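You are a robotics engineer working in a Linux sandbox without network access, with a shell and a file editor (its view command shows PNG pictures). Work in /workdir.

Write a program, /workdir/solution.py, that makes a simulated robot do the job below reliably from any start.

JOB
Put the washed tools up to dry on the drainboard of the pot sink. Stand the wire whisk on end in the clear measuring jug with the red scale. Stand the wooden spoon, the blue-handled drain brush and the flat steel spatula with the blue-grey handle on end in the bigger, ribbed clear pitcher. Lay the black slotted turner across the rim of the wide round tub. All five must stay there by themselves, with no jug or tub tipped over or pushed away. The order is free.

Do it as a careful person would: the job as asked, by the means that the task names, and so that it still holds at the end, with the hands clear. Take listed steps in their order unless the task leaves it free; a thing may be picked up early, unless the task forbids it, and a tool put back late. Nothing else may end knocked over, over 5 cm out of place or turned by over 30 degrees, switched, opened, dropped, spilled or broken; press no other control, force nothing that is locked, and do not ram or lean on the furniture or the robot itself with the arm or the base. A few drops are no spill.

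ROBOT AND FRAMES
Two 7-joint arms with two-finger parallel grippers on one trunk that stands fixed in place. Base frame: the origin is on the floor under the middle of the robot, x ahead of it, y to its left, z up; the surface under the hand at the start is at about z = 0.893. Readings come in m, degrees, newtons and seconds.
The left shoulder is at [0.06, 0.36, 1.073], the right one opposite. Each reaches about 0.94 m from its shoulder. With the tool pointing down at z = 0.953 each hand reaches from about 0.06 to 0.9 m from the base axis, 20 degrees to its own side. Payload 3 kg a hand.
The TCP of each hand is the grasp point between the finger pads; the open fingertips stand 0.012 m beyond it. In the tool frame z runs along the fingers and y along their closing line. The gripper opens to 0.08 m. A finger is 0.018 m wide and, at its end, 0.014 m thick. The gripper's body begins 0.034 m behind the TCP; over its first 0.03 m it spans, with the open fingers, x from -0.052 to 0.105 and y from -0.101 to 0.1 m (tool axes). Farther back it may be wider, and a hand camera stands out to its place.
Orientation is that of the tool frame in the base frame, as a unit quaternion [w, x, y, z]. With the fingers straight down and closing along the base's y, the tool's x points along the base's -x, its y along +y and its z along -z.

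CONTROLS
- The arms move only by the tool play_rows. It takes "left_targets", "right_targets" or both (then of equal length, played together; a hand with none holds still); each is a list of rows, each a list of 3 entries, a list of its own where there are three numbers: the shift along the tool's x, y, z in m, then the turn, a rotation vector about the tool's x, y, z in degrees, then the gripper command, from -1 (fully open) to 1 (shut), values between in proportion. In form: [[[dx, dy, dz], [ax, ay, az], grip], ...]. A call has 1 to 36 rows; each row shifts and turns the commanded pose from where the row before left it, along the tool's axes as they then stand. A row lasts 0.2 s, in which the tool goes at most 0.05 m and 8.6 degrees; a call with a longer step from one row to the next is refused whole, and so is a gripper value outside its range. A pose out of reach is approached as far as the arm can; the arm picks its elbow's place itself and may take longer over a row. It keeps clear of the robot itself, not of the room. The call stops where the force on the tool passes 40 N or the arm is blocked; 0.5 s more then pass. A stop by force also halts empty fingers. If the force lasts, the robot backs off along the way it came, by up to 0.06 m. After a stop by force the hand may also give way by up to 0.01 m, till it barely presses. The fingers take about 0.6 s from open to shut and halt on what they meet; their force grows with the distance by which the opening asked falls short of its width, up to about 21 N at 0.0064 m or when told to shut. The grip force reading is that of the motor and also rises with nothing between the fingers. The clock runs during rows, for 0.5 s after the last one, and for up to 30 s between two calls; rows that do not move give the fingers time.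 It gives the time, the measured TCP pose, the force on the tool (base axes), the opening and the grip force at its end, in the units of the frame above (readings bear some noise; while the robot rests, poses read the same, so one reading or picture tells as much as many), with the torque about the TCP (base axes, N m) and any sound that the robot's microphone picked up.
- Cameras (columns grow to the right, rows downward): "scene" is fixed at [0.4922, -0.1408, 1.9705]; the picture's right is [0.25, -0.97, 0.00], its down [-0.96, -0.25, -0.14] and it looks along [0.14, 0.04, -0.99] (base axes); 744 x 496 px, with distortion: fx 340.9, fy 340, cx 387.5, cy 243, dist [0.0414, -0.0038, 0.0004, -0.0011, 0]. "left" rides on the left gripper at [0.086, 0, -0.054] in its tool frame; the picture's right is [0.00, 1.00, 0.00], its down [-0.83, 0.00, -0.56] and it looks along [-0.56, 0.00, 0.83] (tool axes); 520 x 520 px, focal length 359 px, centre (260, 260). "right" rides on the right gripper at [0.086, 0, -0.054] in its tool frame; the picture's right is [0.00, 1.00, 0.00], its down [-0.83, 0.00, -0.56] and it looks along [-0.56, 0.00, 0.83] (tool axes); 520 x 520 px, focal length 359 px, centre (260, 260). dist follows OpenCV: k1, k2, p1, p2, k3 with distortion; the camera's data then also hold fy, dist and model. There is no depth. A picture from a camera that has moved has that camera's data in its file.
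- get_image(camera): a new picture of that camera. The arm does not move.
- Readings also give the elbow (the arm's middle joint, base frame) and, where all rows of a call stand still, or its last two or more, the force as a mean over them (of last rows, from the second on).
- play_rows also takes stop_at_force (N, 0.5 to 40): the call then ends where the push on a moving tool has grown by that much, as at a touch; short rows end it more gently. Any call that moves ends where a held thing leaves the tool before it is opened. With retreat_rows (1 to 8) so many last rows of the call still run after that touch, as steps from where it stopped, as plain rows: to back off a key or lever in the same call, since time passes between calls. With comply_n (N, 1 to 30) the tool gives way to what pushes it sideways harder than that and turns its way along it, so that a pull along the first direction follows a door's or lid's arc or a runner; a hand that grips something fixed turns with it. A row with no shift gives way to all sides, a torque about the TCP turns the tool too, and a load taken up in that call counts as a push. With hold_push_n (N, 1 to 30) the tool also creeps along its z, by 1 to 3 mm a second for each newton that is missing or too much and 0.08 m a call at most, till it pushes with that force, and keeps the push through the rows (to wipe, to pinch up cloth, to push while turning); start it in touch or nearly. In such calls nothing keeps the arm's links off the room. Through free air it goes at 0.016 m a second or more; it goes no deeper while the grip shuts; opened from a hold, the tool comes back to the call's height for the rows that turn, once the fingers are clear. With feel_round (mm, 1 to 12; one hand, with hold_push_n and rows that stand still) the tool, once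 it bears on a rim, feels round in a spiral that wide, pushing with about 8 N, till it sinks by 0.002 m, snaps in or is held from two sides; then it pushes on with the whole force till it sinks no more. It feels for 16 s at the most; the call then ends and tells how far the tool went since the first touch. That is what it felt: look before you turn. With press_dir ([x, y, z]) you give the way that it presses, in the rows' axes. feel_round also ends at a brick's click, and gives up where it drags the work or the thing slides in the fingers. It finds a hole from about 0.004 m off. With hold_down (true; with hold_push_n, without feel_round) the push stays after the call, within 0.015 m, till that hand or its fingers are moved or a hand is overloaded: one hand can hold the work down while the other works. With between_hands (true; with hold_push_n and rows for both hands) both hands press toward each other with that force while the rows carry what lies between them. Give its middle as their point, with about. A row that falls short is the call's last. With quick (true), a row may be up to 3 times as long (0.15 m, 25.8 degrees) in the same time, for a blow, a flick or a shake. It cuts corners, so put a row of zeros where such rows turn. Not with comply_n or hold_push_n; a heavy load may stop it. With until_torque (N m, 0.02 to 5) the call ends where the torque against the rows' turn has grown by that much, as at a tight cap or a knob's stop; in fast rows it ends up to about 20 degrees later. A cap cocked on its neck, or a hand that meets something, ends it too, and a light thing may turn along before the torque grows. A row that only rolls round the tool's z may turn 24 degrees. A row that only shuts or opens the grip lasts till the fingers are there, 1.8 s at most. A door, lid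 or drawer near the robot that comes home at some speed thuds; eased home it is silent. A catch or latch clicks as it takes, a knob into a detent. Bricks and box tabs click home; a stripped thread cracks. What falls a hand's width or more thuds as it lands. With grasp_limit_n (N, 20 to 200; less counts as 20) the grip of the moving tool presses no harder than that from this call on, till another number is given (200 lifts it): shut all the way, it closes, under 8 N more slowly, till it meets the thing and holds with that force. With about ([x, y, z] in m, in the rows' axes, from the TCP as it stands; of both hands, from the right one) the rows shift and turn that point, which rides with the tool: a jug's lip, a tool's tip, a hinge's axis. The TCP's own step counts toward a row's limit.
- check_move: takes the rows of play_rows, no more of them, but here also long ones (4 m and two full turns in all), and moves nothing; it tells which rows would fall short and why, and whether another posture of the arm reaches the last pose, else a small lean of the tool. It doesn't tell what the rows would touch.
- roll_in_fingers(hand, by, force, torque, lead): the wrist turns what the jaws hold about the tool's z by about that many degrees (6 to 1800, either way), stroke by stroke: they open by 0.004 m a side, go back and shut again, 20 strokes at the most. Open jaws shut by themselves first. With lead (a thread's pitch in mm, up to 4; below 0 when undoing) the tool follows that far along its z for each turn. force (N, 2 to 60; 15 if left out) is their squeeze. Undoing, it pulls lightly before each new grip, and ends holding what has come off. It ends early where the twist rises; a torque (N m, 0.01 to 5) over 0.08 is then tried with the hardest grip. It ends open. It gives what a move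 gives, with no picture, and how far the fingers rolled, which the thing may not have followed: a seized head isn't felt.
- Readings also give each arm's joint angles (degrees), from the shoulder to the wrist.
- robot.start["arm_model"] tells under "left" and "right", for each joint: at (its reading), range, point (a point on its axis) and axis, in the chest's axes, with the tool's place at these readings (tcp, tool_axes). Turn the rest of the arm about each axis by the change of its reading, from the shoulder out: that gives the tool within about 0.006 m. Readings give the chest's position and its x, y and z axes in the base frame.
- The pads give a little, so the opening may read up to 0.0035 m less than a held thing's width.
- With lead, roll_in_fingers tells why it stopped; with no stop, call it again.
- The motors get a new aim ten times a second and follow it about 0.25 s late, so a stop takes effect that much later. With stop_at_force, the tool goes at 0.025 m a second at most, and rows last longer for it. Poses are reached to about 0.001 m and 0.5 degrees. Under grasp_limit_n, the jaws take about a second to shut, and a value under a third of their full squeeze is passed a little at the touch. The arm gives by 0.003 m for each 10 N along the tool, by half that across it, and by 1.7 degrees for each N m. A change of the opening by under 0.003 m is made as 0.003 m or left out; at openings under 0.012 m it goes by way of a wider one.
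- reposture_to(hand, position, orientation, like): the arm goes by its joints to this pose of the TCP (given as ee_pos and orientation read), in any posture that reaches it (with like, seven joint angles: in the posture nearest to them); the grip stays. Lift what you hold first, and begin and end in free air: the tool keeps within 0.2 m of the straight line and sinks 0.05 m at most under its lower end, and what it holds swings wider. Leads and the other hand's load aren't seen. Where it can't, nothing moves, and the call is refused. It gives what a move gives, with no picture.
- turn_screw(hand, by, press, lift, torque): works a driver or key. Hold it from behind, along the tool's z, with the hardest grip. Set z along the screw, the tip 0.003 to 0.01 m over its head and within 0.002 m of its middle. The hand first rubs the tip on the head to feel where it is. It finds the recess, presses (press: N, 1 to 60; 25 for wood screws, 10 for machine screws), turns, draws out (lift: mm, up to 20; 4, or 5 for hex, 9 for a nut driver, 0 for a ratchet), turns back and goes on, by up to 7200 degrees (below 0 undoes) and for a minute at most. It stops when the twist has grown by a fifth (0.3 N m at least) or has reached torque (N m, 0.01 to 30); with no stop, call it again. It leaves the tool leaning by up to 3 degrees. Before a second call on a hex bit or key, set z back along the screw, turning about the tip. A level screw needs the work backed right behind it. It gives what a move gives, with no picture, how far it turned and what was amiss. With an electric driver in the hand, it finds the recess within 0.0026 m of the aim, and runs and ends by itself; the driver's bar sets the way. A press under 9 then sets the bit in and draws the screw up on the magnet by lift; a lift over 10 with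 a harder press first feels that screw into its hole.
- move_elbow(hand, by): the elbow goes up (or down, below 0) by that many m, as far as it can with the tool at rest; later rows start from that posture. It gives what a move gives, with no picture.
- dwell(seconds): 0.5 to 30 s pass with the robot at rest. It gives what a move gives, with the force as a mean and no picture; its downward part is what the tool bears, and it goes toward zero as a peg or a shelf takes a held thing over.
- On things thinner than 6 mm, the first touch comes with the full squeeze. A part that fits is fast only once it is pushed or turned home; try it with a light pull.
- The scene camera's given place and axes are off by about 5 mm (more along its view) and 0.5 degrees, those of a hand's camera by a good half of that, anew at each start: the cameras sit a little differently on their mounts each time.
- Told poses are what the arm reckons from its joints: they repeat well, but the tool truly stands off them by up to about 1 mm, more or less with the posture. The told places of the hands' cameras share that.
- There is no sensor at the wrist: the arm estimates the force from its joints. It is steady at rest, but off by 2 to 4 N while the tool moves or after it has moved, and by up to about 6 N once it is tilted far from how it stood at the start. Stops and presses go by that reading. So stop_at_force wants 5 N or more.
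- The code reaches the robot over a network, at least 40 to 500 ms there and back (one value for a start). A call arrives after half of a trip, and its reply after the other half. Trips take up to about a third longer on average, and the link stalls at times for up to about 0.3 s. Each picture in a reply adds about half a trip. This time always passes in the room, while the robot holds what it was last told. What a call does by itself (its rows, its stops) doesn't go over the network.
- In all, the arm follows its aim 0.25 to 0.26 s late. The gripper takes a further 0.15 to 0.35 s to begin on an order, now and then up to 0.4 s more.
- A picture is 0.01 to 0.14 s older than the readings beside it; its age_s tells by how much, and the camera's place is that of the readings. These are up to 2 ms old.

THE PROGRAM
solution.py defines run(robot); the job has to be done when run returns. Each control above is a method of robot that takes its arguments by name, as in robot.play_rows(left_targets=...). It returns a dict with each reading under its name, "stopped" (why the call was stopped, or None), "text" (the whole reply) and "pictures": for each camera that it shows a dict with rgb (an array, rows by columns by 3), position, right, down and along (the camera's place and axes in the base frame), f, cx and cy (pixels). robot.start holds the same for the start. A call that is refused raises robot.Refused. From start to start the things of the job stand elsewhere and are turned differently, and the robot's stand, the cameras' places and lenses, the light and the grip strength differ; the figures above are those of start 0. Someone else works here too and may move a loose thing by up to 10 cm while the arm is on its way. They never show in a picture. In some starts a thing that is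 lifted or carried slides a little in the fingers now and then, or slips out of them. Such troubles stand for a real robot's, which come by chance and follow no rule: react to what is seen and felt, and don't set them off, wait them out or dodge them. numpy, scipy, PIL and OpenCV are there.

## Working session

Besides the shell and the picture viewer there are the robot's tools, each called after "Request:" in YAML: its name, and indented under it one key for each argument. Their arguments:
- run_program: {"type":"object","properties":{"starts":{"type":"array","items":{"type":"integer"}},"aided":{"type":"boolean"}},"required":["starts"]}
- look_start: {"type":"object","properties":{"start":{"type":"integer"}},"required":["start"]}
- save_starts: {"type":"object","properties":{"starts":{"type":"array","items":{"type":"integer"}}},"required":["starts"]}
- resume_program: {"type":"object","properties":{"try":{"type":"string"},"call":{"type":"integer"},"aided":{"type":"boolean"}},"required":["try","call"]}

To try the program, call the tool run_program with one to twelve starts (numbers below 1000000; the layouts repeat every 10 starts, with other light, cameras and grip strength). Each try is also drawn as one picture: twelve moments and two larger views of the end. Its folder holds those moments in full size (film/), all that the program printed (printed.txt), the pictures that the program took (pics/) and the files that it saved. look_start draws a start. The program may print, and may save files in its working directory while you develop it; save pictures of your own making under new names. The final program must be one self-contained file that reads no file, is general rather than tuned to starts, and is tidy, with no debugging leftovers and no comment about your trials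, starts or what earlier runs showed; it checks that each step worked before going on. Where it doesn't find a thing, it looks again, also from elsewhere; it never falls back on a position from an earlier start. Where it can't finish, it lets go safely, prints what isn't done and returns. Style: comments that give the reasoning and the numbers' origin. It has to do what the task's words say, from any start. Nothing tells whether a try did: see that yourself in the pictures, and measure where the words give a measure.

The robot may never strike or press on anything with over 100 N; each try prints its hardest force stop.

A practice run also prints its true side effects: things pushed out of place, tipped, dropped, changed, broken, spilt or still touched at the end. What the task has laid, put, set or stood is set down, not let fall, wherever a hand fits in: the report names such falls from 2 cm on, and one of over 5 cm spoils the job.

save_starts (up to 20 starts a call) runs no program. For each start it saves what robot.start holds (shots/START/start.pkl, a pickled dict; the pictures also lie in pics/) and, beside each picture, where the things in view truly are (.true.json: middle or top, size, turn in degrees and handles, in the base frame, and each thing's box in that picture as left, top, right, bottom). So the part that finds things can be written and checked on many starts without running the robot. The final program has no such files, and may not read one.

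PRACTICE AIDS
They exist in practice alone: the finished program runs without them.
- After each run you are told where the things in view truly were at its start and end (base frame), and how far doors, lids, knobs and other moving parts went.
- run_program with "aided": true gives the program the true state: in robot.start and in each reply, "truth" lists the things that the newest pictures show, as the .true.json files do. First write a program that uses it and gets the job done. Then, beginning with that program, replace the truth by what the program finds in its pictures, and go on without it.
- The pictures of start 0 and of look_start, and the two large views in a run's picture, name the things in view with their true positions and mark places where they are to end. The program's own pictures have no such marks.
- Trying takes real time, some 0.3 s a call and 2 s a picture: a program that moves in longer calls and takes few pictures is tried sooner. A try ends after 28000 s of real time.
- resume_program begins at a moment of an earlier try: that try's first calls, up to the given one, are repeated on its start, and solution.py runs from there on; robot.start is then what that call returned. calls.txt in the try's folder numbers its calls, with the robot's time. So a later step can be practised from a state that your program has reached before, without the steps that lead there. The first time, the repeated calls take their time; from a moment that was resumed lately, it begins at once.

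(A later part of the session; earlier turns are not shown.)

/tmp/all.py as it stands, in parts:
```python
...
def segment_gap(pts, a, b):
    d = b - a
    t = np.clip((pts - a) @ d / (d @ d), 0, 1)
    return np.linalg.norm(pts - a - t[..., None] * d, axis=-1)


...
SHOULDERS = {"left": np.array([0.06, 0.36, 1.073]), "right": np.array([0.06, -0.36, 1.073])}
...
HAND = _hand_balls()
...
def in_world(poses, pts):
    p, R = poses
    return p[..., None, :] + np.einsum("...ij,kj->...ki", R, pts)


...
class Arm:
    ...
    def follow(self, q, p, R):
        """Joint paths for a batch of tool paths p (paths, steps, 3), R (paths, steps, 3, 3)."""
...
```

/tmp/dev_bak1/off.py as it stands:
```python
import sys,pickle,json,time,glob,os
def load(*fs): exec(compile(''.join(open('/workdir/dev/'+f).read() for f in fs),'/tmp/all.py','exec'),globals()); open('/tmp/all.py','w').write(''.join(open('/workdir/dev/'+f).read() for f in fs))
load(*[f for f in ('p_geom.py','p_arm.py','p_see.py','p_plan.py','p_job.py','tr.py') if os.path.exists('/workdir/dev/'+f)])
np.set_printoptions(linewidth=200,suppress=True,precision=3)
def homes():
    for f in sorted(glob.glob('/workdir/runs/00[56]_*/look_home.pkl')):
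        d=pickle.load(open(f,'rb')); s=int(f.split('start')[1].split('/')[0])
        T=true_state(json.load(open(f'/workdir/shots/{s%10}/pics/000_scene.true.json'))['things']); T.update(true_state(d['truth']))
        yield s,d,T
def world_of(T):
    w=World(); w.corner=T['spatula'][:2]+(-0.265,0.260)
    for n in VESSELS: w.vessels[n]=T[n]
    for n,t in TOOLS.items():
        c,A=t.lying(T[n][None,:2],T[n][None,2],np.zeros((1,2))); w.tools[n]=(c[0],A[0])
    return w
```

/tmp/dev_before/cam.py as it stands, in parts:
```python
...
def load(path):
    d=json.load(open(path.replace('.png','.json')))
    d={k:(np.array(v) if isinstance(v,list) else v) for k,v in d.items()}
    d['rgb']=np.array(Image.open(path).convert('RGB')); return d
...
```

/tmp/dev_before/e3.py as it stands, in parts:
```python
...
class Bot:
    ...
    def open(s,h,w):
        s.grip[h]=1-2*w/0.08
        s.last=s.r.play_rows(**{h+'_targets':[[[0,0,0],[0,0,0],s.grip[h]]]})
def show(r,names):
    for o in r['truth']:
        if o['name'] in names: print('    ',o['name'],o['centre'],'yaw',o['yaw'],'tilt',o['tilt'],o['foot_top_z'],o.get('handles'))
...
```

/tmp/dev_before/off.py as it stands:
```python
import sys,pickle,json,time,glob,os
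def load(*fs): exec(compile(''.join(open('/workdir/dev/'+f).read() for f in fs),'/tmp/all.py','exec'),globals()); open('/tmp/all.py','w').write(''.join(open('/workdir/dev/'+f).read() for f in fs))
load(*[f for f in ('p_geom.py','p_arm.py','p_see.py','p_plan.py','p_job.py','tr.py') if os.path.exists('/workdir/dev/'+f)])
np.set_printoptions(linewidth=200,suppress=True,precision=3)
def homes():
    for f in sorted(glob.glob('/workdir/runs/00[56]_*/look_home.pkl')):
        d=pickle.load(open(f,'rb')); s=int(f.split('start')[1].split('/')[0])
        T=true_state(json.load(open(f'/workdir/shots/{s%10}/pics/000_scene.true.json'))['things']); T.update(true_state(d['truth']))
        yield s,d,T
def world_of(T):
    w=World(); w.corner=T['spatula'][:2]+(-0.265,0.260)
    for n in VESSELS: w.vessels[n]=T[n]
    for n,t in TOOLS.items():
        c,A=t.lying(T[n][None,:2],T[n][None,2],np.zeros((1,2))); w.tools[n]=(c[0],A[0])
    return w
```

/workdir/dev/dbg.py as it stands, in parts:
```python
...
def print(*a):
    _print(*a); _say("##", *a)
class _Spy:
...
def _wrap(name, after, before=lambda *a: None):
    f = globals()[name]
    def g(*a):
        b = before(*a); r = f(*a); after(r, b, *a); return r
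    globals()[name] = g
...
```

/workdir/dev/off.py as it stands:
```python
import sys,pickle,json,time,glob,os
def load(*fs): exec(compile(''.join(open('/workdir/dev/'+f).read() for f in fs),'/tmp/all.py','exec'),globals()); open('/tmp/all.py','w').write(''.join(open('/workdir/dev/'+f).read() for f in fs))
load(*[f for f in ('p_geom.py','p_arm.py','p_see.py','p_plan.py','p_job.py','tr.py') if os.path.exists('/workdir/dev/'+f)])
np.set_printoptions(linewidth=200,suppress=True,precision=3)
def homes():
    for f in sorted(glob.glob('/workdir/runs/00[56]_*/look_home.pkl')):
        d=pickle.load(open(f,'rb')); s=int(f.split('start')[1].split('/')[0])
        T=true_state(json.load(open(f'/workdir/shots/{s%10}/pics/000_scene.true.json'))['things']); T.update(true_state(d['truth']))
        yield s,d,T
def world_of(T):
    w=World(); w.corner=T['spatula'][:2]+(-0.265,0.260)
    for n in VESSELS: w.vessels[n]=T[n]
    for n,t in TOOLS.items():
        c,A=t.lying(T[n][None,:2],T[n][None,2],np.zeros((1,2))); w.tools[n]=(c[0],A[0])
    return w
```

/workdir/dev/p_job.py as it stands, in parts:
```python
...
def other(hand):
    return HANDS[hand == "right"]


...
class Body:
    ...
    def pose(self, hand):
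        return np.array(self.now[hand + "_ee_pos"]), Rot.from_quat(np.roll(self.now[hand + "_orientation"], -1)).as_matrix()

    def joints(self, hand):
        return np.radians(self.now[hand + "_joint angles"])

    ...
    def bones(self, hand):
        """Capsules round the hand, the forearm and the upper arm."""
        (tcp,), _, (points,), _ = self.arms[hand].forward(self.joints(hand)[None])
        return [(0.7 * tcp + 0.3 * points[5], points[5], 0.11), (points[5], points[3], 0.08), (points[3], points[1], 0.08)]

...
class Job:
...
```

```bash
cd /workdir; sed -i 's/    def g(\*a):\n//' dev/dbg.py; python3 - <<'E'
p='/workdir/dev/dbg.py'; s=open(p).read()
s=s.replace('''    def g(*a):
        b = before(*a); r = f(*a); after(r, b, *a); return r''','''    def g(*a, **k):
        b = before(*a); r = f(*a, **k); after(r, b, *a); return r''')
open(p,'w').write(s)
E
sed -n '18,92p' runs/014_start71/log.txt | cut -c1-220
```

```text
  plan turner left aside=False total 0.6 grasp 0.0 open 0.049 held [62. -0.  3.] cost 0.2 head -110 tip 0 entry [ 56. 153.] foot [ 56. 153.] lean 90 to -110 z 1.0145 checks 4/0
## Taking the turner with the left hand.
-- look 2 t=38.7 cpu=21
## TEST DROP turner 17 [0.59 0.09 1.15]
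## Hitch: it slipped out of the fingers
  same: turner 0.52/0.54, tub 0.47/0.48, jug 0.86/0.86, pitcher 0.47/0.49, brush 0.67/0.67, spatula 0.73/0.74, spoon 0.63/0.63, whisk 0.60/0.61
-- look 3 t=64.8 cpu=25
  turner 0.00/0.32 False False put=False 
## Looking again from elsewhere for: turner
  same: tub 0.43/0.43, jug 0.77/0.77, pitcher 0.52/0.52, brush 0.70/0.70, spoon 0.71/0.71, spatula 0.51/0.51, whisk 0.64/0.64
-- look 4 t=76.5 cpu=32
-- look 5 t=82.0 cpu=32
  turner 0.00/0.73 True True put=False c [0.596 0.122 0.98 ] lean 118 to -127 err [-1.  2.  1.]
  plan turner left aside=False total 0.8 grasp 0.0 open 0.049 held [-62.   0.  -0.] cost 0.2 head -134 tip 0 entry [ 56. 153.] foot [ 56. 153.] lean 90 to -110 z 1.0110 checks 8/0
## Taking the turner with the left hand.
  same: tub 0.47/0.47, jug 0.78/0.84, pitcher 0.61/0.62, brush 0.74/0.75, spoon 0.75/0.76, spatula 0.56/0.57, whisk 0.63/0.63
-- look 6 t=101.5 cpu=41
  same: turner 0.65/0.62, tub 0.38/0.40, jug 0.84/0.84, pitcher 0.52/0.54, brush 0.60/0.64, spatula 0.46/0.50, spoon 0.72/0.73, whisk 0.64/0.65
-- look 7 t=117.4 cpu=45
  held 0.26/0.76 x [-3.4 -4.2  0.7  0.7  0.2] CHANGED c [0.727 0.199 1.073] lean 93 to -110 err [-1. -2.  4.]
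  carry cost 0.0 head -112 tip 0 entry [ 56. 153.] foot [ 56. 153.] lean 90 to -110 z 1.0118
  same: tub 0.40/0.43, jug 0.86/0.86, pitcher 0.55/0.56, brush 0.49/0.51, spatula 0.40/0.42, spoon 0.42/0.49, whisk 0.66/0.66
-- look 8 t=125.3 cpu=49
  held 0.63/0.73 x [ 0.2  0.5 -0.2  0.7  0.2] same c [0.729 0.203 1.071] lean 90 to -110 err [-1. -2.  4.]
  stop: stopped in row 11 (left hand): the force on the tool changed by as muc ([0.7095, 0.1474, 1.0109], [1.5, 0.5, 0.8])
  same: tub 0.38/0.43, jug 0.86/0.86, pitcher 0.54/0.56, brush 0.48/0.50, spatula 0.40/0.42, spoon 0.42/0.49, whisk 0.66/0.66
-- look 9 t=154.0 cpu=53
  plan brush right aside=False total 2.9 grasp 0.0 open 0.059 held [-80.   0.   0.] cost 2.3 head 56 tip 0 entry [-8. -8.] foot [26.  0.] lean 6 to -4 z 1.1380 checks 14/0
## Taking the brush with the right hand.
  same: tub 0.42/0.45, jug 0.78/0.78, pitcher 0.51/0.51, brush 0.71/0.72, spoon 0.71/0.71, spatula 0.61/0.62, turner 0.60/0.62, whisk 0.64/0.64
-- look 10 t=172.0 cpu=60
  same: brush 0.62/0.63, tub 0.43/0.43, jug 0.68/0.76, pitcher 0.46/0.46, spatula 0.74/0.74, spoon 0.79/0.80, whisk 0.57/0.58
-- look 11 t=196.6 cpu=62
  held 0.55/0.98 x [-0.   1.5  2.7 -0.4  0.6] CHANGED c [ 0.692 -0.122  1.248] lean 0 to 133 err [2. 3. 1.]
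  carry cost 1.7 head 56 tip 0 entry [-8. -8.] foot [26.  4.] lean 6 to 11 z 1.1394
  same: tub 0.48/0.48, jug 0.59/0.61, pitcher 0.50/0.50, spatula 0.62/0.63, spoon 0.61/0.62, whisk 0.63/0.63
-- look 12 t=204.9 cpu=65
  held 0.86/0.99 x [ 0.2  0.3  0.6 -0.7  0.7] CHANGED c [ 0.762 -0.017  1.249] lean 0 to -133 err [2. 2. 0.]
  stop: stopped in row 11 (right hand): the force on the tool changed by as mu ([0.7591, -0.0194, 1.1394], [2.9, 0.0, -0.5])
  same: tub 0.47/0.47, jug 0.48/0.50, pitcher 0.47/0.48, spatula 0.62/0.62, spoon 0.61/0.62, whisk 0.63/0.65
-- look 13 t=240.1 cpu=68
  brush 0.18/0.73 True True put=True c [ 0.768 -0.049  1.055] lean 17 to -120 err [0. 3. 1.]
  plan spoon right aside=False total 9.1 grasp 0.9 open 0.032 held [-92.  -0.  11.] cost 6.9 head -4 tip 15 entry [-28.   0.] foot [-10.  12.] lean 13 to 116 z 1.1400 checks 21/0
## Taking the spoon with the right hand.
  same: tub 0.44/0.45, jug 0.76/0.76, pitcher 0.51/0.52, spoon 0.72/0.72, spatula 0.62/0.62, turner 0.61/0.61, whisk 0.65/0.65
-- look 14 t=262.8 cpu=78
  stop: stopped in row 6 (right hand): the arm was blocked (arm near the other ([0.2886, 0.2745, 0.9176], [-0.8, 0.6, 0.2])
## Hitch: the fingers came down on something
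  same: spoon 0.75/0.77, tub 0.44/0.44, jug 0.69/0.77, pitcher 0.50/0.51, spatula 0.63/0.63, whisk 0.65/0.65
-- look 15 t=285.3 cpu=79
  plan spoon right aside=False total 9.4 grasp 1.4 open 0.032 held [-105.    0.   11.] cost 6.4 head -4 tip 15 entry [-28.   0.] foot [-9. 13.] lean 12 to 131 z 1.1530 checks 26/0
## Taking the spoon with the right hand.
  same: tub 0.43/0.46, jug 0.77/0.77, pitcher 0.51/0.52, brush 0.75/0.74, spoon 0.71/0.71, spatula 0.62/0.62, turner 0.61/0.61, whisk 0.65/0.65
-- look 16 t=307.5 cpu=90
## Hitch: the arm fell short
  same: spoon 0.77/0.79, tub 0.44/0.44, jug 0.69/0.76, pitcher 0.50/0.50, spatula 0.64/0.65, whisk 0.62/0.63
-- look 17 t=327.6 cpu=91
  plan spoon right aside=False total 9.4 grasp 1.4 open 0.032 held [-105.    0.   11.] cost 6.4 head -4 tip 15 entry [-28.   0.] foot [-9. 13.] lean 12 to 131 z 1.1530 checks 31/0
## Taking the spoon with the right hand.
  same: tub 0.43/0.45, jug 0.77/0.77, pitcher 0.51/0.52, brush 0.75/0.74, spoon 0.71/0.72, spatula 0.62/0.62, turner 0.60/0.60, whisk 0.65/0.65
-- look 18 t=349.4 cpu=102
## Hitch: the arm fell short
  same: spoon 0.77/0.79, tub 0.44/0.44, jug 0.69/0.77, pitcher 0.50/0.50, spatula 0.64/0.64, whisk 0.63/0.63
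-- look 19 t=370.2 cpu=103
  plan spoon right aside=False total 9.4 grasp 0.9 open 0.032 held [-92.  -0.  11.] cost 7.3 head -4 tip 15 entry [-28.   0.] foot [-10.  12.] lean 13 to 116 z 1.1400 checks 36/0
## Taking the spoon with the right hand.
  same: tub 0.43/0.45, jug 0.76/0.77, pitcher 0.51/0.52, brush 0.76/0.75, spoon 0.71/0.71, spatula 0.62/0.62, turner 0.60/0.60, whisk 0.65/0.65
-- look 20 t=391.4 cpu=114
  stop: stopped in row 6 (left hand): the arm was blocked (arm near the other  ([0.2877, 0.2743, 0.9164], [-0.1, 0.6, 0.0])
## Hitch: the fingers came down on something
  same: spoon 0.76/0.77, tub 0.44/0.45, jug 0.69/0.77, pitcher 0.50/0.51, spatula 0.63/0.63, whisk 0.63/0.63
-- look 21 t=413.5 cpu=115
  plan spoon right aside=False total 9.4 grasp 1.4 open 0.032 held [-105.    0.   11.] cost 6.4 head -4 tip 15 entry [-28.   0.] foot [-9. 13.] lean 12 to 131 z 1.1530 checks 41/0
## Taking the spoon with the right hand.
  same: tub 0.44/0.46, jug 0.77/0.78, pitcher 0.53/0.53, brush 0.75/0.74, spoon 0.72/0.72, spatula 0.62/0.62, turner 0.60/0.60, whisk 0.62/0.63
```

```bash
cd /workdir; ls runs/014_start71 | head -40; grep -n "near" -r runs/*/*.txt | cut -c1-250 | head; python3 - <<'E'
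import pickle
for n in (14,16):
    d=pickle.load(open(f'/workdir/runs/014_start71/look_{n}.pkl','rb'))
    print({k:v for k,v in d['now'].items() if 'joint' in k or 'elbow' in k or 'ee_pos' in k})
E
python3 dev/show.py 014_start71:14
```

```text
calls.txt
film
film.png
log.txt
look_01.pkl
look_02.pkl
look_03.pkl
look_04.pkl
look_05.pkl
look_06.pkl
look_07.pkl
look_08.pkl
look_09.pkl
look_10.pkl
look_11.pkl
look_12.pkl
look_13.pkl
look_14.pkl
look_15.pkl
look_16.pkl
look_17.pkl
look_18.pkl
look_19.pkl
look_20.pkl
look_21.pkl
look_22.pkl
look_23.pkl
look_24.pkl
look_25.pkl
look_26.pkl
look_27.pkl
pics
printed.txt
solution.py
runs/014_start71/log.txt:64:  stop: stopped in row 6 (right hand): the arm was blocked (arm near the other ([0.2886, 0.2745, 0.9176], [-0.8, 0.6, 0.2])
runs/014_start71/log.txt:86:  stop: stopped in row 6 (left hand): the arm was blocked (arm near the other  ([0.2877, 0.2743, 0.9164], [-0.1, 0.6, 0.0])
{'left_ee_pos': [0.4897, 0.4658, 1.3965], 'left_joint angles': [-10.0, -12.6, -10.9, 85.2, 17.1, 107.5, -88.1], 'left_elbow': [0.0669, 0.377, 1.3988], 'right_ee_pos': [0.2869, 0.2752, 0.9591], 'right_joint angles': [-64.6, -38.7, 126.1, 99.7, 40.0, 55.4, 42.1], 'right_elbow': [0.0191, -0.1178, 1.2889], "right joints allow a turn about the tool's z of": [30.0, -260.0]}
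{'left_ee_pos': [0.4897, 0.4658, 1.3965], 'left_joint angles': [-10.0, -12.6, -10.9, 85.2, 17.1, 107.5, -88.1], 'left_elbow': [0.0669, 0.377, 1.3988], 'right_ee_pos': [0.2758, 0.2741, 0.9598], 'right_joint angles': [-74.4, -30.8, 140.5, 102.0, 27.3, 50.3, 50.1], 'right_elbow': [0.0521, -0.1371, 1.3121], "right joints allow a turn about the tool's z of": [0.0, -260.0]}
```

View /workdir/runs/014_start71/film.png

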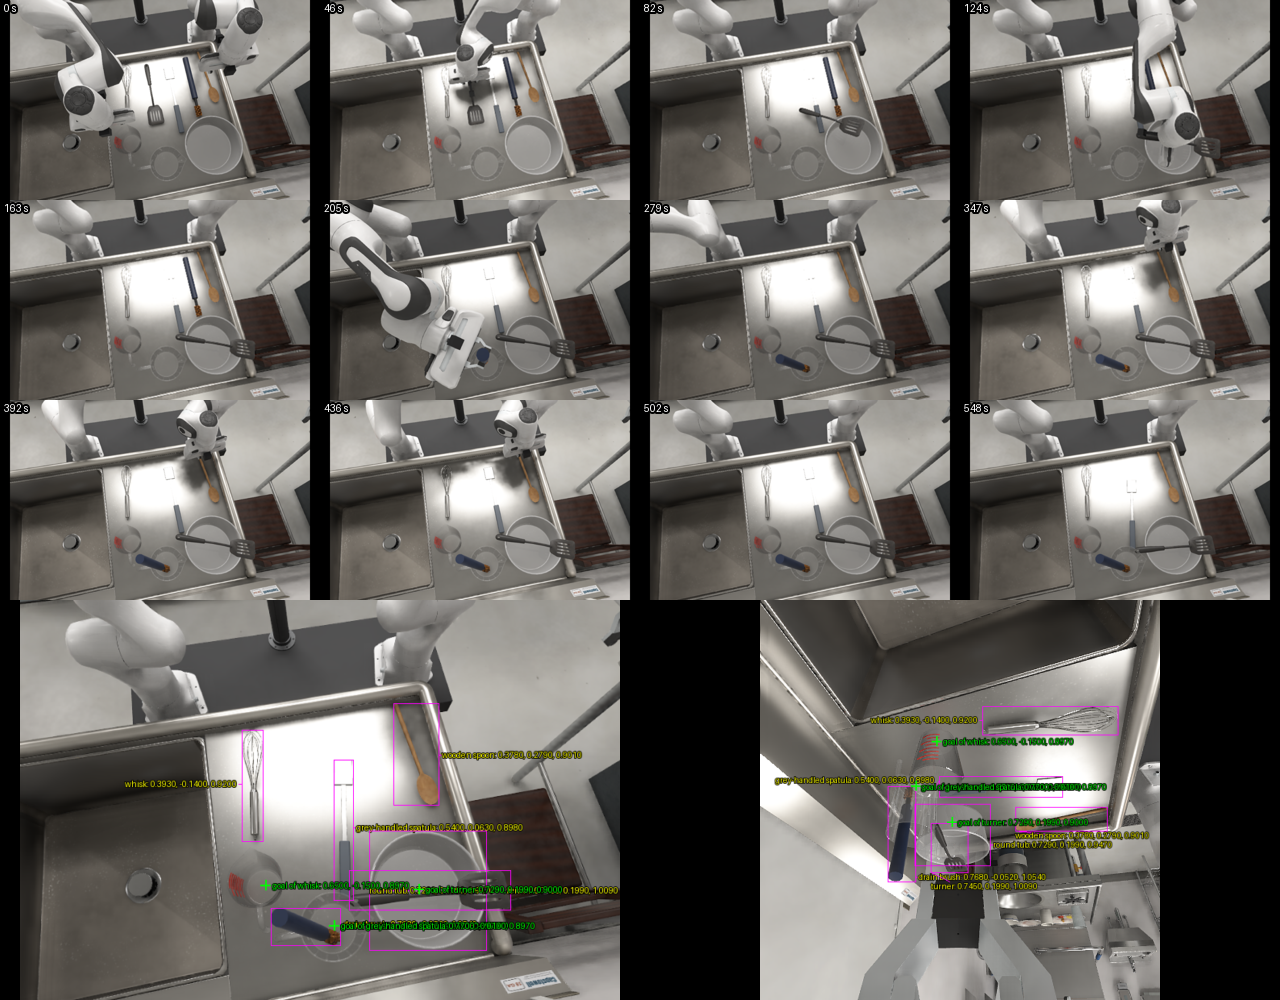

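```bash
cd /workdir; export OMP_NUM_THREADS=1; cat > /tmp/t1.py <<'E'
exec(open('/workdir/dev/show.py').read())
import re
rows=[]
for f in sorted(glob.glob('/workdir/runs/01[0134]*/look_*.pkl')):
    d=pickle.load(open(f,'rb')); hand=d.get('near')
    if not hand or d['held'] is not None: continue
    job=Job(Record(start=d['start'])); job.body.now=d['now']; b=job.body
    p,R=b.pose(hand)
    if abs(p[1]-SHOULDERS[other(hand)][1])>0.25 or p[0]>0.42: continue
    q,room,links=b.arms[hand].follow(b.joints(hand),np.array([[p-0.025*Z,p-0.05*Z]]),np.array([[R,R]]))
    caps=b.bones(other(hand))+[(s - 0.3 * Z, s + 0.05 * Z, 0.08) for s in [SHOULDERS[other(hand)]]]
    lg=[(segment_gap(links[0,-1],a,c)-r-Arm.LINK_RADII).min() for a,c,r in caps]
    hb=in_world((p-0.05*Z,R),HAND[:,:3]); hg=[(segment_gap(hb,a,c)-r-HAND[:,3]).min() for a,c,r in caps]
    print(f[13:],hand,p.round(3),np.round(lg,3),np.round(hg,3))
E
python3 /tmp/t1.py
```

```text
/010_start45/look_11.pkl right [0.329 0.23  0.958] [0.343 0.294 0.17  0.169] [0.258 0.259 0.14  0.12 ]
/010_start45/look_12.pkl right [0.329 0.229 0.959] [0.343 0.293 0.169 0.168] [0.257 0.259 0.141 0.121]
/010_start47/look_10.pkl right [0.38  0.229 0.959] [0.337 0.309 0.191 0.191] [0.244 0.289 0.18  0.163]
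/011_start48/look_12.pkl right [0.301 0.23  0.959] [0.34  0.216 0.063 0.062] [0.268 0.243 0.121 0.1  ]
/011_start48/look_24.pkl left [ 0.304 -0.236  0.958] [0.338 0.211 0.044 0.043] [0.252 0.223 0.118 0.093]
/011_start49/look_10.pkl right [0.316 0.228 0.958] [0.327 0.217 0.068 0.068] [0.253 0.247 0.131 0.11 ]
/011_start49/look_18.pkl left [ 0.308 -0.215  0.958] [0.345 0.22  0.058 0.057] [0.263 0.234 0.129 0.105]
/011_start49/look_19.pkl left [ 0.307 -0.215  0.958] [0.346 0.22  0.058 0.057] [0.264 0.233 0.129 0.105]
/011_start51/look_10.pkl right [0.286 0.271 0.96 ] [0.331 0.198 0.032 0.031] [0.247 0.217 0.091 0.066]
/011_start53/look_33.pkl left [ 0.368 -0.316  0.957] [0.257 0.247 0.114 0.113] [0.184 0.231 0.136 0.112]
/011_start58/look_12.pkl right [0.324 0.223 0.96 ] [0.331 0.226 0.084 0.083] [0.265 0.26  0.143 0.124]
/011_start58/look_20.pkl left [ 0.299 -0.236  0.959] [0.341 0.208 0.041 0.04 ] [0.255 0.219 0.115 0.09 ]
/011_start59/look_03.pkl left [ 0.344 -0.17   1.002] [0.313 0.268 0.192 0.193] [0.252 0.303 0.169 0.167]
/011_start59/look_04.pkl left [ 0.328 -0.132  0.956] [0.398 0.31  0.195 0.194] [0.306 0.301 0.194 0.178]
/011_start59/look_12.pkl right [0.329 0.23  0.96 ] [0.323 0.222 0.081 0.08 ] [0.256 0.258 0.139 0.12 ]
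/011_start59/look_22.pkl left [ 0.308 -0.211  0.958] [0.346 0.221 0.062 0.061] [0.265 0.237 0.132 0.109]
/011_start59/look_23.pkl left [ 0.307 -0.21   0.958] [0.346 0.22  0.06  0.059] [0.264 0.234 0.131 0.108]
/013_start61/look_10.pkl right [0.288 0.272 0.959] [0.334 0.198 0.029 0.028] [0.25  0.217 0.092 0.066]
/013_start63/look_29.pkl left [ 0.368 -0.316  0.958] [0.275 0.207 0.057 0.057] [0.189 0.232 0.136 0.113]
/013_start65/look_10.pkl right [0.318 0.231 0.958] [0.329 0.218 0.067 0.066] [0.256 0.247 0.13  0.109]
/013_start67/look_12.pkl right [0.377 0.23  0.959] [0.332 0.301 0.185 0.184] [0.242 0.281 0.175 0.158]
/013_start67/look_20.pkl left [ 0.352 -0.212  0.958] [0.33  0.233 0.091 0.09 ] [0.255 0.262 0.162 0.141]
/013_start68/look_11.pkl right [0.33  0.227 0.958] [0.326 0.223 0.078 0.077] [0.255 0.256 0.14  0.121]
/013_start68/look_19.pkl left [ 0.3   -0.236  0.959] [0.348 0.213 0.049 0.048] [0.267 0.229 0.119 0.094]
/013_start69/look_10.pkl right [0.329 0.23  0.958] [0.327 0.221 0.076 0.075] [0.255 0.254 0.139 0.119]
/013_start69/look_18.pkl left [ 0.306 -0.213  0.959] [0.351 0.219 0.059 0.058] [0.271 0.234 0.129 0.106]
/014_start71/look_10.pkl right [0.338 0.194 0.958] [0.33  0.232 0.1   0.099] [0.264 0.271 0.164 0.146]
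/014_start71/look_14.pkl right [0.287 0.275 0.959] [0.334 0.197 0.029 0.028] [0.25  0.215 0.09  0.064]
/014_start71/look_16.pkl right [0.276 0.274 0.96 ] [0.346 0.201 0.036 0.035] [0.255 0.21  0.082 0.056]
/014_start71/look_18.pkl right [0.275 0.273 0.959] [0.345 0.201 0.035 0.034] [0.255 0.21  0.083 0.057]
/014_start71/look_20.pkl right [0.288 0.275 0.959] [0.331 0.196 0.028 0.027] [0.25  0.218 0.092 0.066]
/014_start71/look_22.pkl right [0.277 0.274 0.96 ] [0.347 0.203 0.037 0.036] [0.255 0.209 0.083 0.057]
/014_start71/look_24.pkl right [0.275 0.273 0.96 ] [0.346 0.201 0.035 0.034] [0.255 0.209 0.083 0.056]
/014_start73/look_20.pkl left [ 0.35  -0.326  0.958] [0.267 0.197 0.04  0.04 ] [0.184 0.221 0.121 0.097]
/014_start73/look_21.pkl left [ 0.387 -0.31   0.959] [0.268 0.214 0.073 0.073] [0.186 0.243 0.154 0.132]
/014_start75/look_10.pkl right [0.329 0.229 0.958] [0.326 0.222 0.077 0.076] [0.254 0.254 0.139 0.119]
```

```bash
cd /workdir; grep -A28 "TEST DROP brush" runs/014_start72/log.txt | cut -c1-200; echo; tail -8 runs/014_start74/log.txt | cut -c1-220; echo; tail -8 runs/014_start75/log.txt | cut -c1-220; tail -8 runs/014_start71/log.txt | cut -c1-220
```

```text
## TEST DROP brush 9 [ 0.56 -0.02  1.22]
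## Hitch: it slipped out of the fingers
  same: brush 0.68/0.68, tub 0.45/0.45, jug 0.65/0.67, pitcher 0.60/0.61, spatula 0.75/0.77, spoon 0.78/0.78, whisk 0.48/0.49
-- look 8 t=142.2 cpu=44
  brush 0.00/0.62 True True put=False c [ 0.58  -0.068  0.908] lean 90 to 142 err [-1. -1. -4.]
  plan brush right aside=False total 5.0 grasp 0.0 open 0.059 held [-80.   0.   0.] cost 4.3 head 32 tip 0 entry [-8. -8.] foot [26.  4.] lean 6 to 2 z 1.1380 checks 15/0
## Taking the brush with the right hand.
  same: tub 0.46/0.46, jug 0.72/0.72, pitcher 0.62/0.62, spoon 0.77/0.77, spatula 0.59/0.66, turner 0.51/0.51, whisk 0.59/0.59
-- look 9 t=163.4 cpu=54
## Hitch: the fingers did not close on its handle
  same: brush 0.53/0.53, tub 0.45/0.46, jug 0.68/0.69, pitcher 0.60/0.60, spatula 0.71/0.79, spoon 0.83/0.83, whisk 0.53/0.55
-- look 10 t=185.8 cpu=58
  brush 0.23/0.60 True True put=False c [ 0.561 -0.088  0.908] lean 90 to 131 err [-2. -1. -6.]
  spatula -0.04/0.80 True True put=False c [ 0.556 -0.052  0.898] lean 89 to -38 err [ 2. -3.  0.]
  plan brush right aside=False total 3.3 grasp 0.0 open 0.059 held [-80.   0.  -0.] cost 2.6 head 32 tip 15 entry [-8. -8.] foot [26.  4.] lean 6 to 2 z 1.1380 checks 19/0
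## Taking the brush with the right hand.
  same: tub 0.44/0.44, jug 0.70/0.72, pitcher 0.61/0.61, spoon 0.77/0.77, turner 0.50/0.50, whisk 0.60/0.60
-- look 11 t=205.6 cpu=67
## Hitch: the fingers did not close on its handle
  same: brush 0.53/0.48, tub 0.46/0.46, jug 0.69/0.70, pitcher 0.60/0.61, spatula 0.65/0.76, spoon 0.83/0.83, whisk 0.46/0.47
-- look 12 t=228.4 cpu=72
  brush 0.44/0.64 True True put=False c [ 0.557 -0.092  0.921] lean 93 to 131 err [-1.  1.  1.]
  spatula 0.10/0.42 True True put=False c [ 0.541 -0.066  0.898] lean 89 to -48 err [-0. -1.  0.]
  plan brush right aside=False total 3.1 grasp 0.0 open 0.059 held [-80.   0.  -0.] cost 2.4 head 47 tip 0 entry [-8. -8.] foot [26. -1.] lean 6 to 17 z 1.1380 checks 24/0
## Taking the brush with the right hand.
  same: tub 0.44/0.44, jug 0.71/0.72, pitcher 0.60/0.60, spoon 0.77/0.77, turner 0.51/0.51, whisk 0.56/0.59
-- look 13 t=249.4 cpu=82
  same: brush 0.59/0.54, tub 0.45/0.45, jug 0.67/0.68, pitcher 0.63/0.63, spatula 0.26/0.35, spoon 0.83/0.83, whisk 0.49/0.52
-- look 14 t=269.8 cpu=86

  same: tub 0.48/0.52, jug 0.71/0.74, pitcher 0.58/0.61, spatula 0.64/0.64, whisk 0.54/0.55
-- look 15 t=244.7 cpu=79
  held 0.67/0.75 x [ 1.   0.3  0.7  1.9 -0.3] same c [ 0.849 -0.034  1.239] lean 0 to -157 err [-2. -2. -0.]
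  stop: stopped in row 12 (right hand): the force on the tool changed by as mu ([0.8429, -0.0416, 1.139], [-3.6, -3.8, 3.0])
  same: tub 0.47/0.51, jug 0.44/0.48, pitcher 0.51/0.57, spatula 0.64/0.64, whisk 0.54/0.56
-- look 16 t=274.1 cpu=81
  spoon 0.27/0.85 True True put=True c [ 0.898 -0.022  1.026] lean 31 to 8 err [-3.  1. -1.]
  plan spatula None checks 35/0

  same: tub 0.51/0.51, jug 0.76/0.77, pitcher 0.58/0.60, brush 0.70/0.72, turner 0.60/0.62, whisk 0.59/0.59
-- look 20 t=411.6 cpu=92
## TEST DROP whisk 11 [ 0.48 -0.19  1.14]
## Hitch: it slipped out of the fingers
  same: whisk 0.43/0.44, tub 0.51/0.52, jug 0.83/0.84, pitcher 0.62/0.65
-- look 21 t=440.0 cpu=95
  whisk 0.00/0.56 True True put=False c [ 0.439 -0.208  0.913] lean 94 to 10 err [ 0.  5. -5.]
  plan whisk left aside=False total 11.8 grasp 2.3 open 0.050 held [-75.   7. -31.] cost 9.2 head 14 tip 0 entry [-4.  0.] foot [-16.   0.] lean 22 to -0 z 1.1231 checks 41/0
-- look 26 t=520.6 cpu=149
## TEST DROP spatula 8 [0.56 0.08 1.2 ]
## Hitch: it slipped out of the fingers
  same: spatula 0.49/0.50, tub 0.44/0.44, jug 0.63/0.71, pitcher 0.52/0.53, spoon 0.80/0.81, whisk 0.67/0.67
-- look 27 t=546.4 cpu=151
  spatula 0.00/0.56 True True put=False c [0.54  0.064 0.898] lean 89 to -10 err [0. 1. 0.]
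  turner 0.03/0.55 True True put=True c [0.743 0.195 1.011] lean 90 to -96 err [-2. -4.  2.]
  plan spatula None checks 51/0
```

```bash
cd /workdir; export OMP_NUM_THREADS=1; grep -E "look|held|carry|stop|Hitch|put=True|plan |same" runs/014_start74/log.txt | tail -24 | cut -c1-200; python3 dev/show.py 014_start74:16 014_start74:12
```

```text
  held 0.35/0.81 x [-0.5 -1.   1.6 -0.6 -0.3] CHANGED c [ 0.706 -0.076  1.25 ] lean 15 to -157 err [-1. -0.  5.]
  carry cost 1.9 head 23 tip 15 entry [-12.   0.] foot [23. 14.] lean 7 to 68 z 1.1369
  same: tub 0.42/0.43, jug 0.79/0.80, pitcher 0.66/0.67, spatula 0.62/0.62, spoon 0.68/0.68, whisk 0.54/0.56
-- look 11 t=168.3 cpu=60
  held 0.65/0.69 x [ 0.1 -0.3 -0.1 -0.7 -0.3] same c [ 0.823 -0.026  1.249] lean 15 to -157 err [-1. -1.  4.]
  stop: stopped in row 8 (left hand): the force on the tool changed by as much ([0.8555, -0.0109, 1.1404], [-2.3, -3.9, -1.4])
  same: tub 0.45/0.45, jug 0.60/0.65, pitcher 0.58/0.61, spatula 0.66/0.67, spoon 0.68/0.68, whisk 0.58/0.59
-- look 12 t=195.8 cpu=62
  brush 0.17/0.64 True True put=True c [0.836 0.009 1.045] lean 27 to 150 err [-3.  1. -1.]
  plan spoon right aside=False total 7.8 grasp 0.7 open 0.042 held [-92.  -0.  10.] cost 6.6 head 53 tip 0 entry [-20. -24.] foot [ -9. -25.] lean 10 to -67 z 1.1400 checks 27/0
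  same: tub 0.44/0.45, jug 0.70/0.70, pitcher 0.49/0.50, spoon 0.73/0.73, spatula 0.64/0.64, turner 0.53/0.55, whisk 0.57/0.57
-- look 13 t=214.2 cpu=72
  same: spoon 0.71/0.73, tub 0.48/0.49, jug 0.65/0.67, pitcher 0.51/0.53, spatula 0.70/0.70, whisk 0.42/0.45
-- look 14 t=237.3 cpu=74
  held 0.60/0.78 x [-1.7  1.3  0.2  1.5 -0.6] CHANGED c [ 0.77  -0.141  1.238] lean 2 to 42 err [-1. -2.  0.]
  carry cost 6.2 head 53 tip 0 entry [-20. -24.] foot [-10. -25.] lean 11 to -52 z 1.1409
  same: tub 0.48/0.52, jug 0.71/0.74, pitcher 0.58/0.61, spatula 0.64/0.64, whisk 0.54/0.55
-- look 15 t=244.7 cpu=79
  held 0.67/0.75 x [ 1.   0.3  0.7  1.9 -0.3] same c [ 0.849 -0.034  1.239] lean 0 to -157 err [-2. -2. -0.]
  stop: stopped in row 12 (right hand): the force on the tool changed by as mu ([0.8429, -0.0416, 1.139], [-3.6, -3.8, 3.0])
  same: tub 0.47/0.51, jug 0.44/0.48, pitcher 0.51/0.57, spatula 0.64/0.64, whisk 0.54/0.56
-- look 16 t=274.1 cpu=81
  spoon 0.27/0.85 True True put=True c [ 0.898 -0.022  1.026] lean 31 to 8 err [-3.  1. -1.]
  plan spatula None checks 35/0
```

View /tmp/m.png

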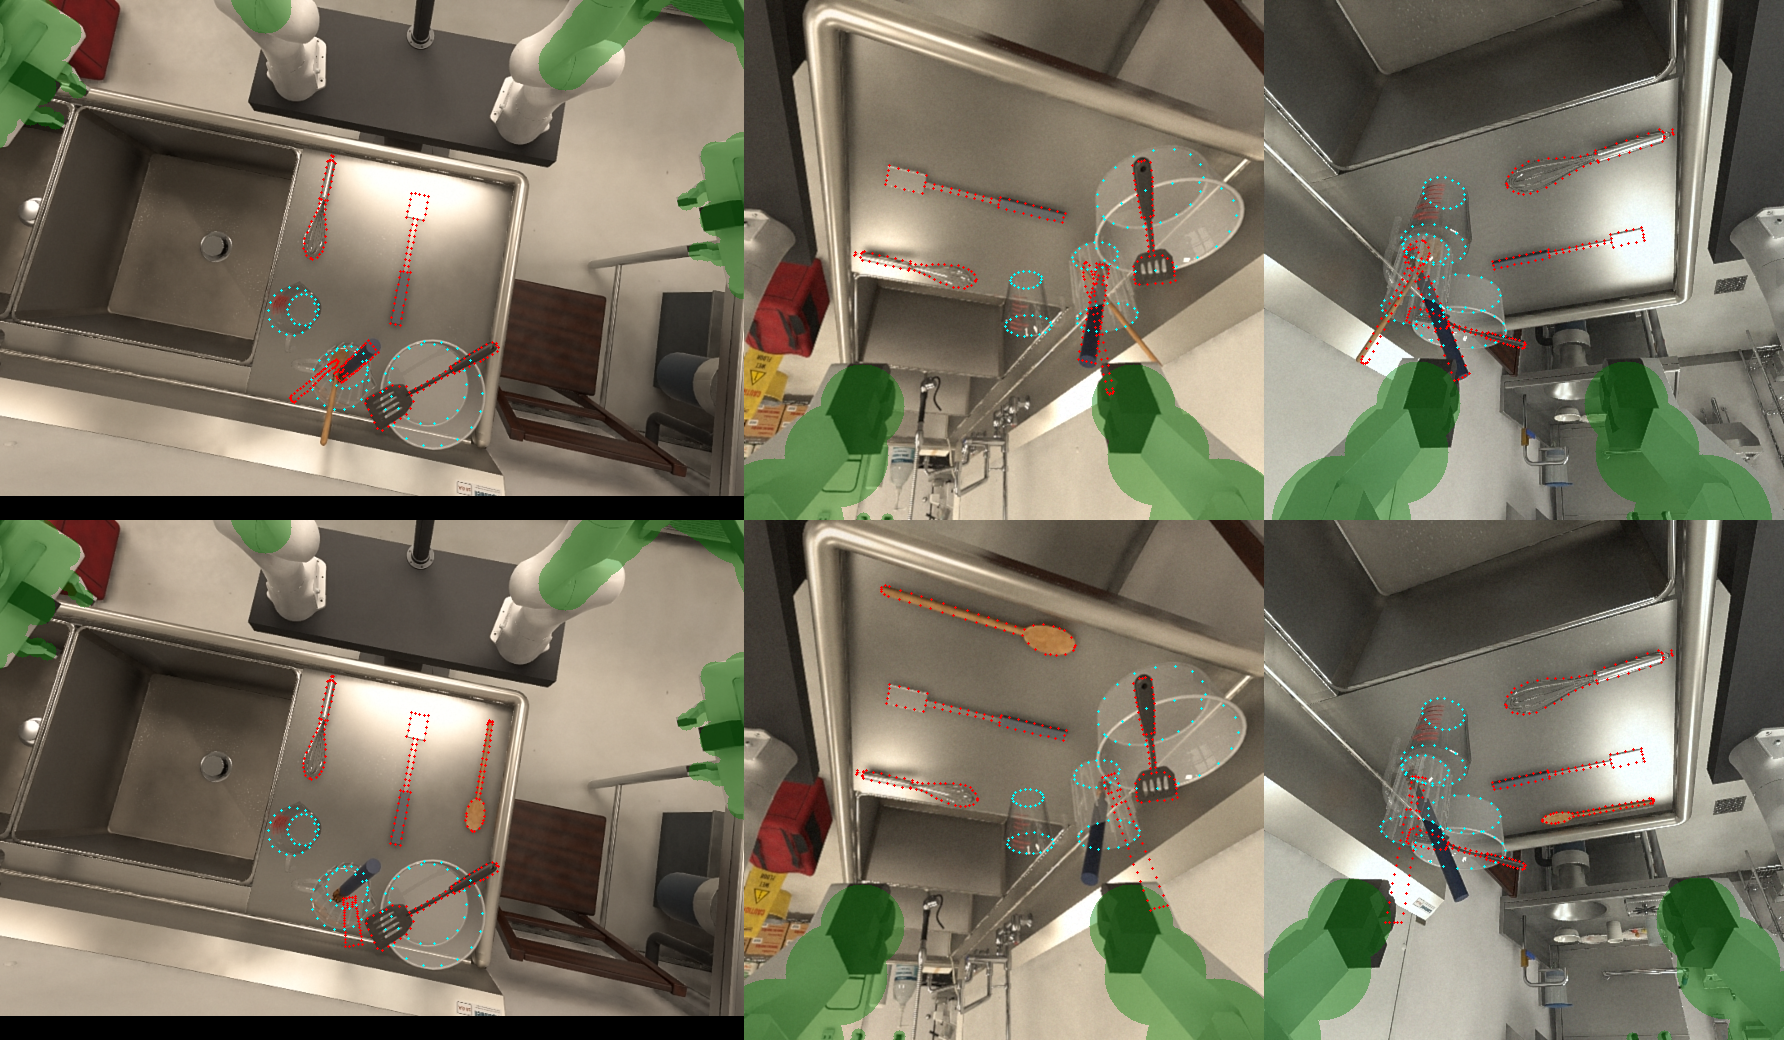

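```bash
cd /workdir; export OMP_NUM_THREADS=1; cat > /tmp/t2.py <<'E'
import glob,re,sys
for f in sorted(glob.glob(sys.argv[1]+'/log.txt')):
    cur=None; last=''; out=[]
    for l in open(f):
        m=re.match(r'## Taking the (\w+) with the (\w)',l)
        if m: cur=m.group(1); hand=m.group(2)
        m=re.match(r'  carry cost ([\d.]+) head (\S+) tip \S+ entry \[(.*?)\] foot \[(.*?)\] lean (\d+) to (\S+)',l)
        if m and cur in('brush','spoon','spatula'):
            out=[o for o in out if not o.startswith('|'+cur[:3])]
            out.append(f"|{cur[:3]}-{hand} h{m[2]} ({','.join(x[:-1] for x in m[4].split())}) {m[5]}>{m[6]} =>")
        m=re.match(r'  (brush|spoon|spatula) \S+ True True put=True c \[.*?\] lean (\d+) to (\S+)',l)
        if m: out.append(f"{m[1][:3]}:{m[2]}>{m[3]}")
    print(f.split('/')[-2][-2:],' '.join(out))
E
python3 /tmp/t2.py 'runs/0[01][9013-4]*'
```

```text
42 |bru-r h47 (26,3) 7>32 => bru:10>54 |spo-l h-13 (-1,11) 14>77 => spo:16>70 |spa-r h2 (-39,12) 25>-58 => bru:8>52 spo:16>44 spa:31>-47
43 |bru-r h33 (26,7) 6>18 => bru:9>31 |spo-l h3 (-10,11) 15>63 => spo:16>49 |spa-l h3 (-33,-19) 27>63 => spo:17>69 spa:12>89 spa:30>55 spa:13>86
44 |bru-l h8 (22,15) 6>23 => bru:8>3 |spo-r h53 (12,-10) 13>-22 => spo:15>-17 |spa-l h8 (-31,-17) 25>68 => spo:14>-9 spa:32>61
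45 |bru-l h23 (26,3) 6>23 => bru:7>29 |spo-r h53 (4,-18) 14>-22 => bru:0>-16 spo:27>30 |spa-r h-37 (-32,-4) 25>53 => spo:26>25 spa:27>51 bru:8>50 bru:1>142 spo:23>30 spa:27>54
46 |bru-l h7 (22,15) 6>22 => bru:3>-33 |spo-r h-8 (-14,11) 15>67 => spo:25>26 bru:7>-35 |spa-l h7 (-11,-13) 15>-68 => bru:3>-49 spa:31>-47 bru:1>164
47 |bru-l h6 (22,15) 6>21 => bru:7>7 |spo-r h51 (12,-10) 13>-24 => spo:14>-10 |spa-l h6 (-32,-23) 28>66 => spo:21>24 spa:29>67 spa:33>59 spa:28>74
48 |bru-l h23 (26,3) 6>23 => bru:7>21 bru:8>8 |spo-r h-22 (-8,17) 15>38 => bru:6>17 spo:19>8 bru:10>-21 spo:15>16 |spa-l h23 (-15,-34) 30>83 => bru:1>33 spo:15>11 spa:29>80
49 |bru-l h23 (26,3) 6>23 => bru:7>24 |spo-r h-22 (1,16) 13>53 => spo:10>34 bru:7>17 |spa-l h23 (-23,-31) 28>83 => bru:8>20 spo:11>29 spa:28>93 bru:8>17 spa:31>81 bru:8>19 spa:29>94
50 |bru-r h22 (26,4) 6>7 => bru:1>-99 |spo-r h-23 (-2,16) 13>67 => spo:15>60 |spa-r h-8 (-39,-4) 21>67 => spo:25>-1 spa:30>65 spo:11>43 spa:25>81
51 |bru-l h26 (22,15) 6>26 => bru:1>40 bru:3>48 |spo-r h56 (3,-18) 14>-19 => bru:2>30 spo:32>8 |spa-r h-34 (-35,15) 16>56 => bru:4>-37 spo:27>4 spa:25>25 bru:4>-13 bru:2>-27 spo:27>4 spa:26>24 bru:3>-51 bru:4>-31 spa:25>27 bru:4>-54 bru:2>-6 spo:13>-7
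52 |bru-r h47 (26,3) 7>32 => bru:8>32 |spo-r h47 (7,-15) 14>-13 => bru:10>27 spo:15>-18 bru:8>37 spo:15>-12 bru:10>36 |spa-r h-13 (-33,25) 31>-58 => bru:9>42 spo:27>31 spa:31>-59 bru:13>73 bru:10>82 spo:12>113
53 |bru-r h33 (26,7) 6>18 => bru:8>25 |spo-l h3 (-10,11) 15>63 => bru:6>25 spo:13>68 spo:32>40 bru:8>17 spo:13>63 |spa-l h-12 (-41,-2) 24>48 => bru:5>23 spo:12>68 spa:19>62 spa:29>45 spa:18>61 bru:8>7 spo:18>55 spa:27>47
58 |spo-r h53 (17,27) 8>23 => spo:11>40 |spa-l h8 (2,-15) 17>-7 => spa:31>-6 spo:10>38 spa:32>-4
59 |bru-l h23 (26,3) 6>23 => bru:7>22 |spo-r h53 (-1,-18) 15>-22 => bru:9>15 spo:12>16 spo:12>34 bru:10>30 bru:12>33 spo:19>-7 |spa-l h8 (-34,-14) 24>68 => bru:10>17 spo:21>23 spa:30>54 bru:7>-1 bru:12>35 bru:9>23
60 |bru-r h22 (26,4) 6>7 => bru:8>21 |spo-r h-8 (1,16) 13>97 => spo:21>14 |spa-r h-8 (-37,17) 25>-68 => spa:30>-63
61 |bru-l h26 (26,4) 6>11 => bru:7>26 |spo-r h56 (2,-21) 11>-64 => bru:27>-157 spo:29>18 |spa-r h-34 (-30,19) 18>41 => spa:31>14
62 |bru-r h47 (26,-4) 6>2 => bru:15>-126 |spo-l h-13 (-1,16) 13>77 => spo:15>66 |spa-r h-13 (-34,-5) 20>77 => bru:19>-140 spo:30>-11 spa:30>64
63 |bru-r h33 (26,4) 6>3 => bru:8>23 spa:17>43 |spo-l h3 (-23,-6) 21>63 => spo:20>65 |spa-r h-12 (-34,-1) 18>78 => bru:8>24 spo:25>43 spa:32>77
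64 |bru-l h23 (19,18) 7>68 => bru:1>7 |spo-r h53 (8,-13) 13>-37 => |spa-l h8 (-26,-21) 22>98 => spo:15>-8 spa:28>96
65 |bru-l h23 (26,4) 6>8 => bru:0>2 |spo-r h-7 (1,11) 14>98 => spo:17>75 |spa-l h23 (-26,-27) 24>98 => spo:29>7 spa:32>88
66 |bru-l h6 (22,15) 6>36 => bru:7>6 |spo-r h-9 (-5,17) 12>141 => spo:14>139 |spa-l h21 (-25,-17) 13>141 => bru:2>-5 spo:15>146 spa:28>156 bru:4>-19
67 |bru-l h7 (22,15) 6>37 => bru:1>-34 |spo-r h52 (8,-13) 13>-38 => spo:14>-37 |spa-l h22 (-22,-26) 25>97 => bru:2>-19 spo:16>-13 spa:31>67
68 |bru-l h23 (22,15) 6>38 => bru:0>-52 |spo-r h53 (8,-13) 13>-37 => spo:15>-8 |spa-l h23 (-22,-30) 25>98 => spo:19>22 spa:32>79
69 |bru-l h23 (26,4) 6>8 => bru:6>22 |spo-r h53 (5,-17) 12>-52 => |spa-l h23 (-26,-29) 27>83 => spo:13>-15 spa:32>73
70 |bru-r h-8 (26,4) 6>7 => bru:8>12 |spo-r h-8 (-3,16) 12>97 => spo:13>90 |spa-r h-8 (-37,17) 24>-68 => spo:14>60 spa:32>-54
71 |bru-r h56 (26,4) 6>11 => bru:17>-120
72 |bru-r h47 (26,3) 7>32 => bru:7>30 |spo-l h2 (-3,11) 14>107 => spo:16>95 |spa-r h-13 (-32,5) 7>137 => spo:24>99 spa:21>163
73 |bru-l h3 (26,7) 6>33 => bru:1>62 |spo-l h3 (8,11) 14>93 => bru:4>53 spo:17>81 |spa-l h3 (-23,-18) 21>93 => bru:1>57 spo:27>15 spa:33>85
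74 |bru-l h23 (23,14) 7>68 => bru:27>150 |spo-r h53 (-10,-25) 11>-52 => spo:31>8
75 |bru-l h23 (26,4) 6>8 => bru:0>49 |spo-r h53 (5,-17) 12>-52 => spo:13>-46 |spa-l h-7 (-34,-11) 23>68 => spo:16>-5 spa:31>59
```

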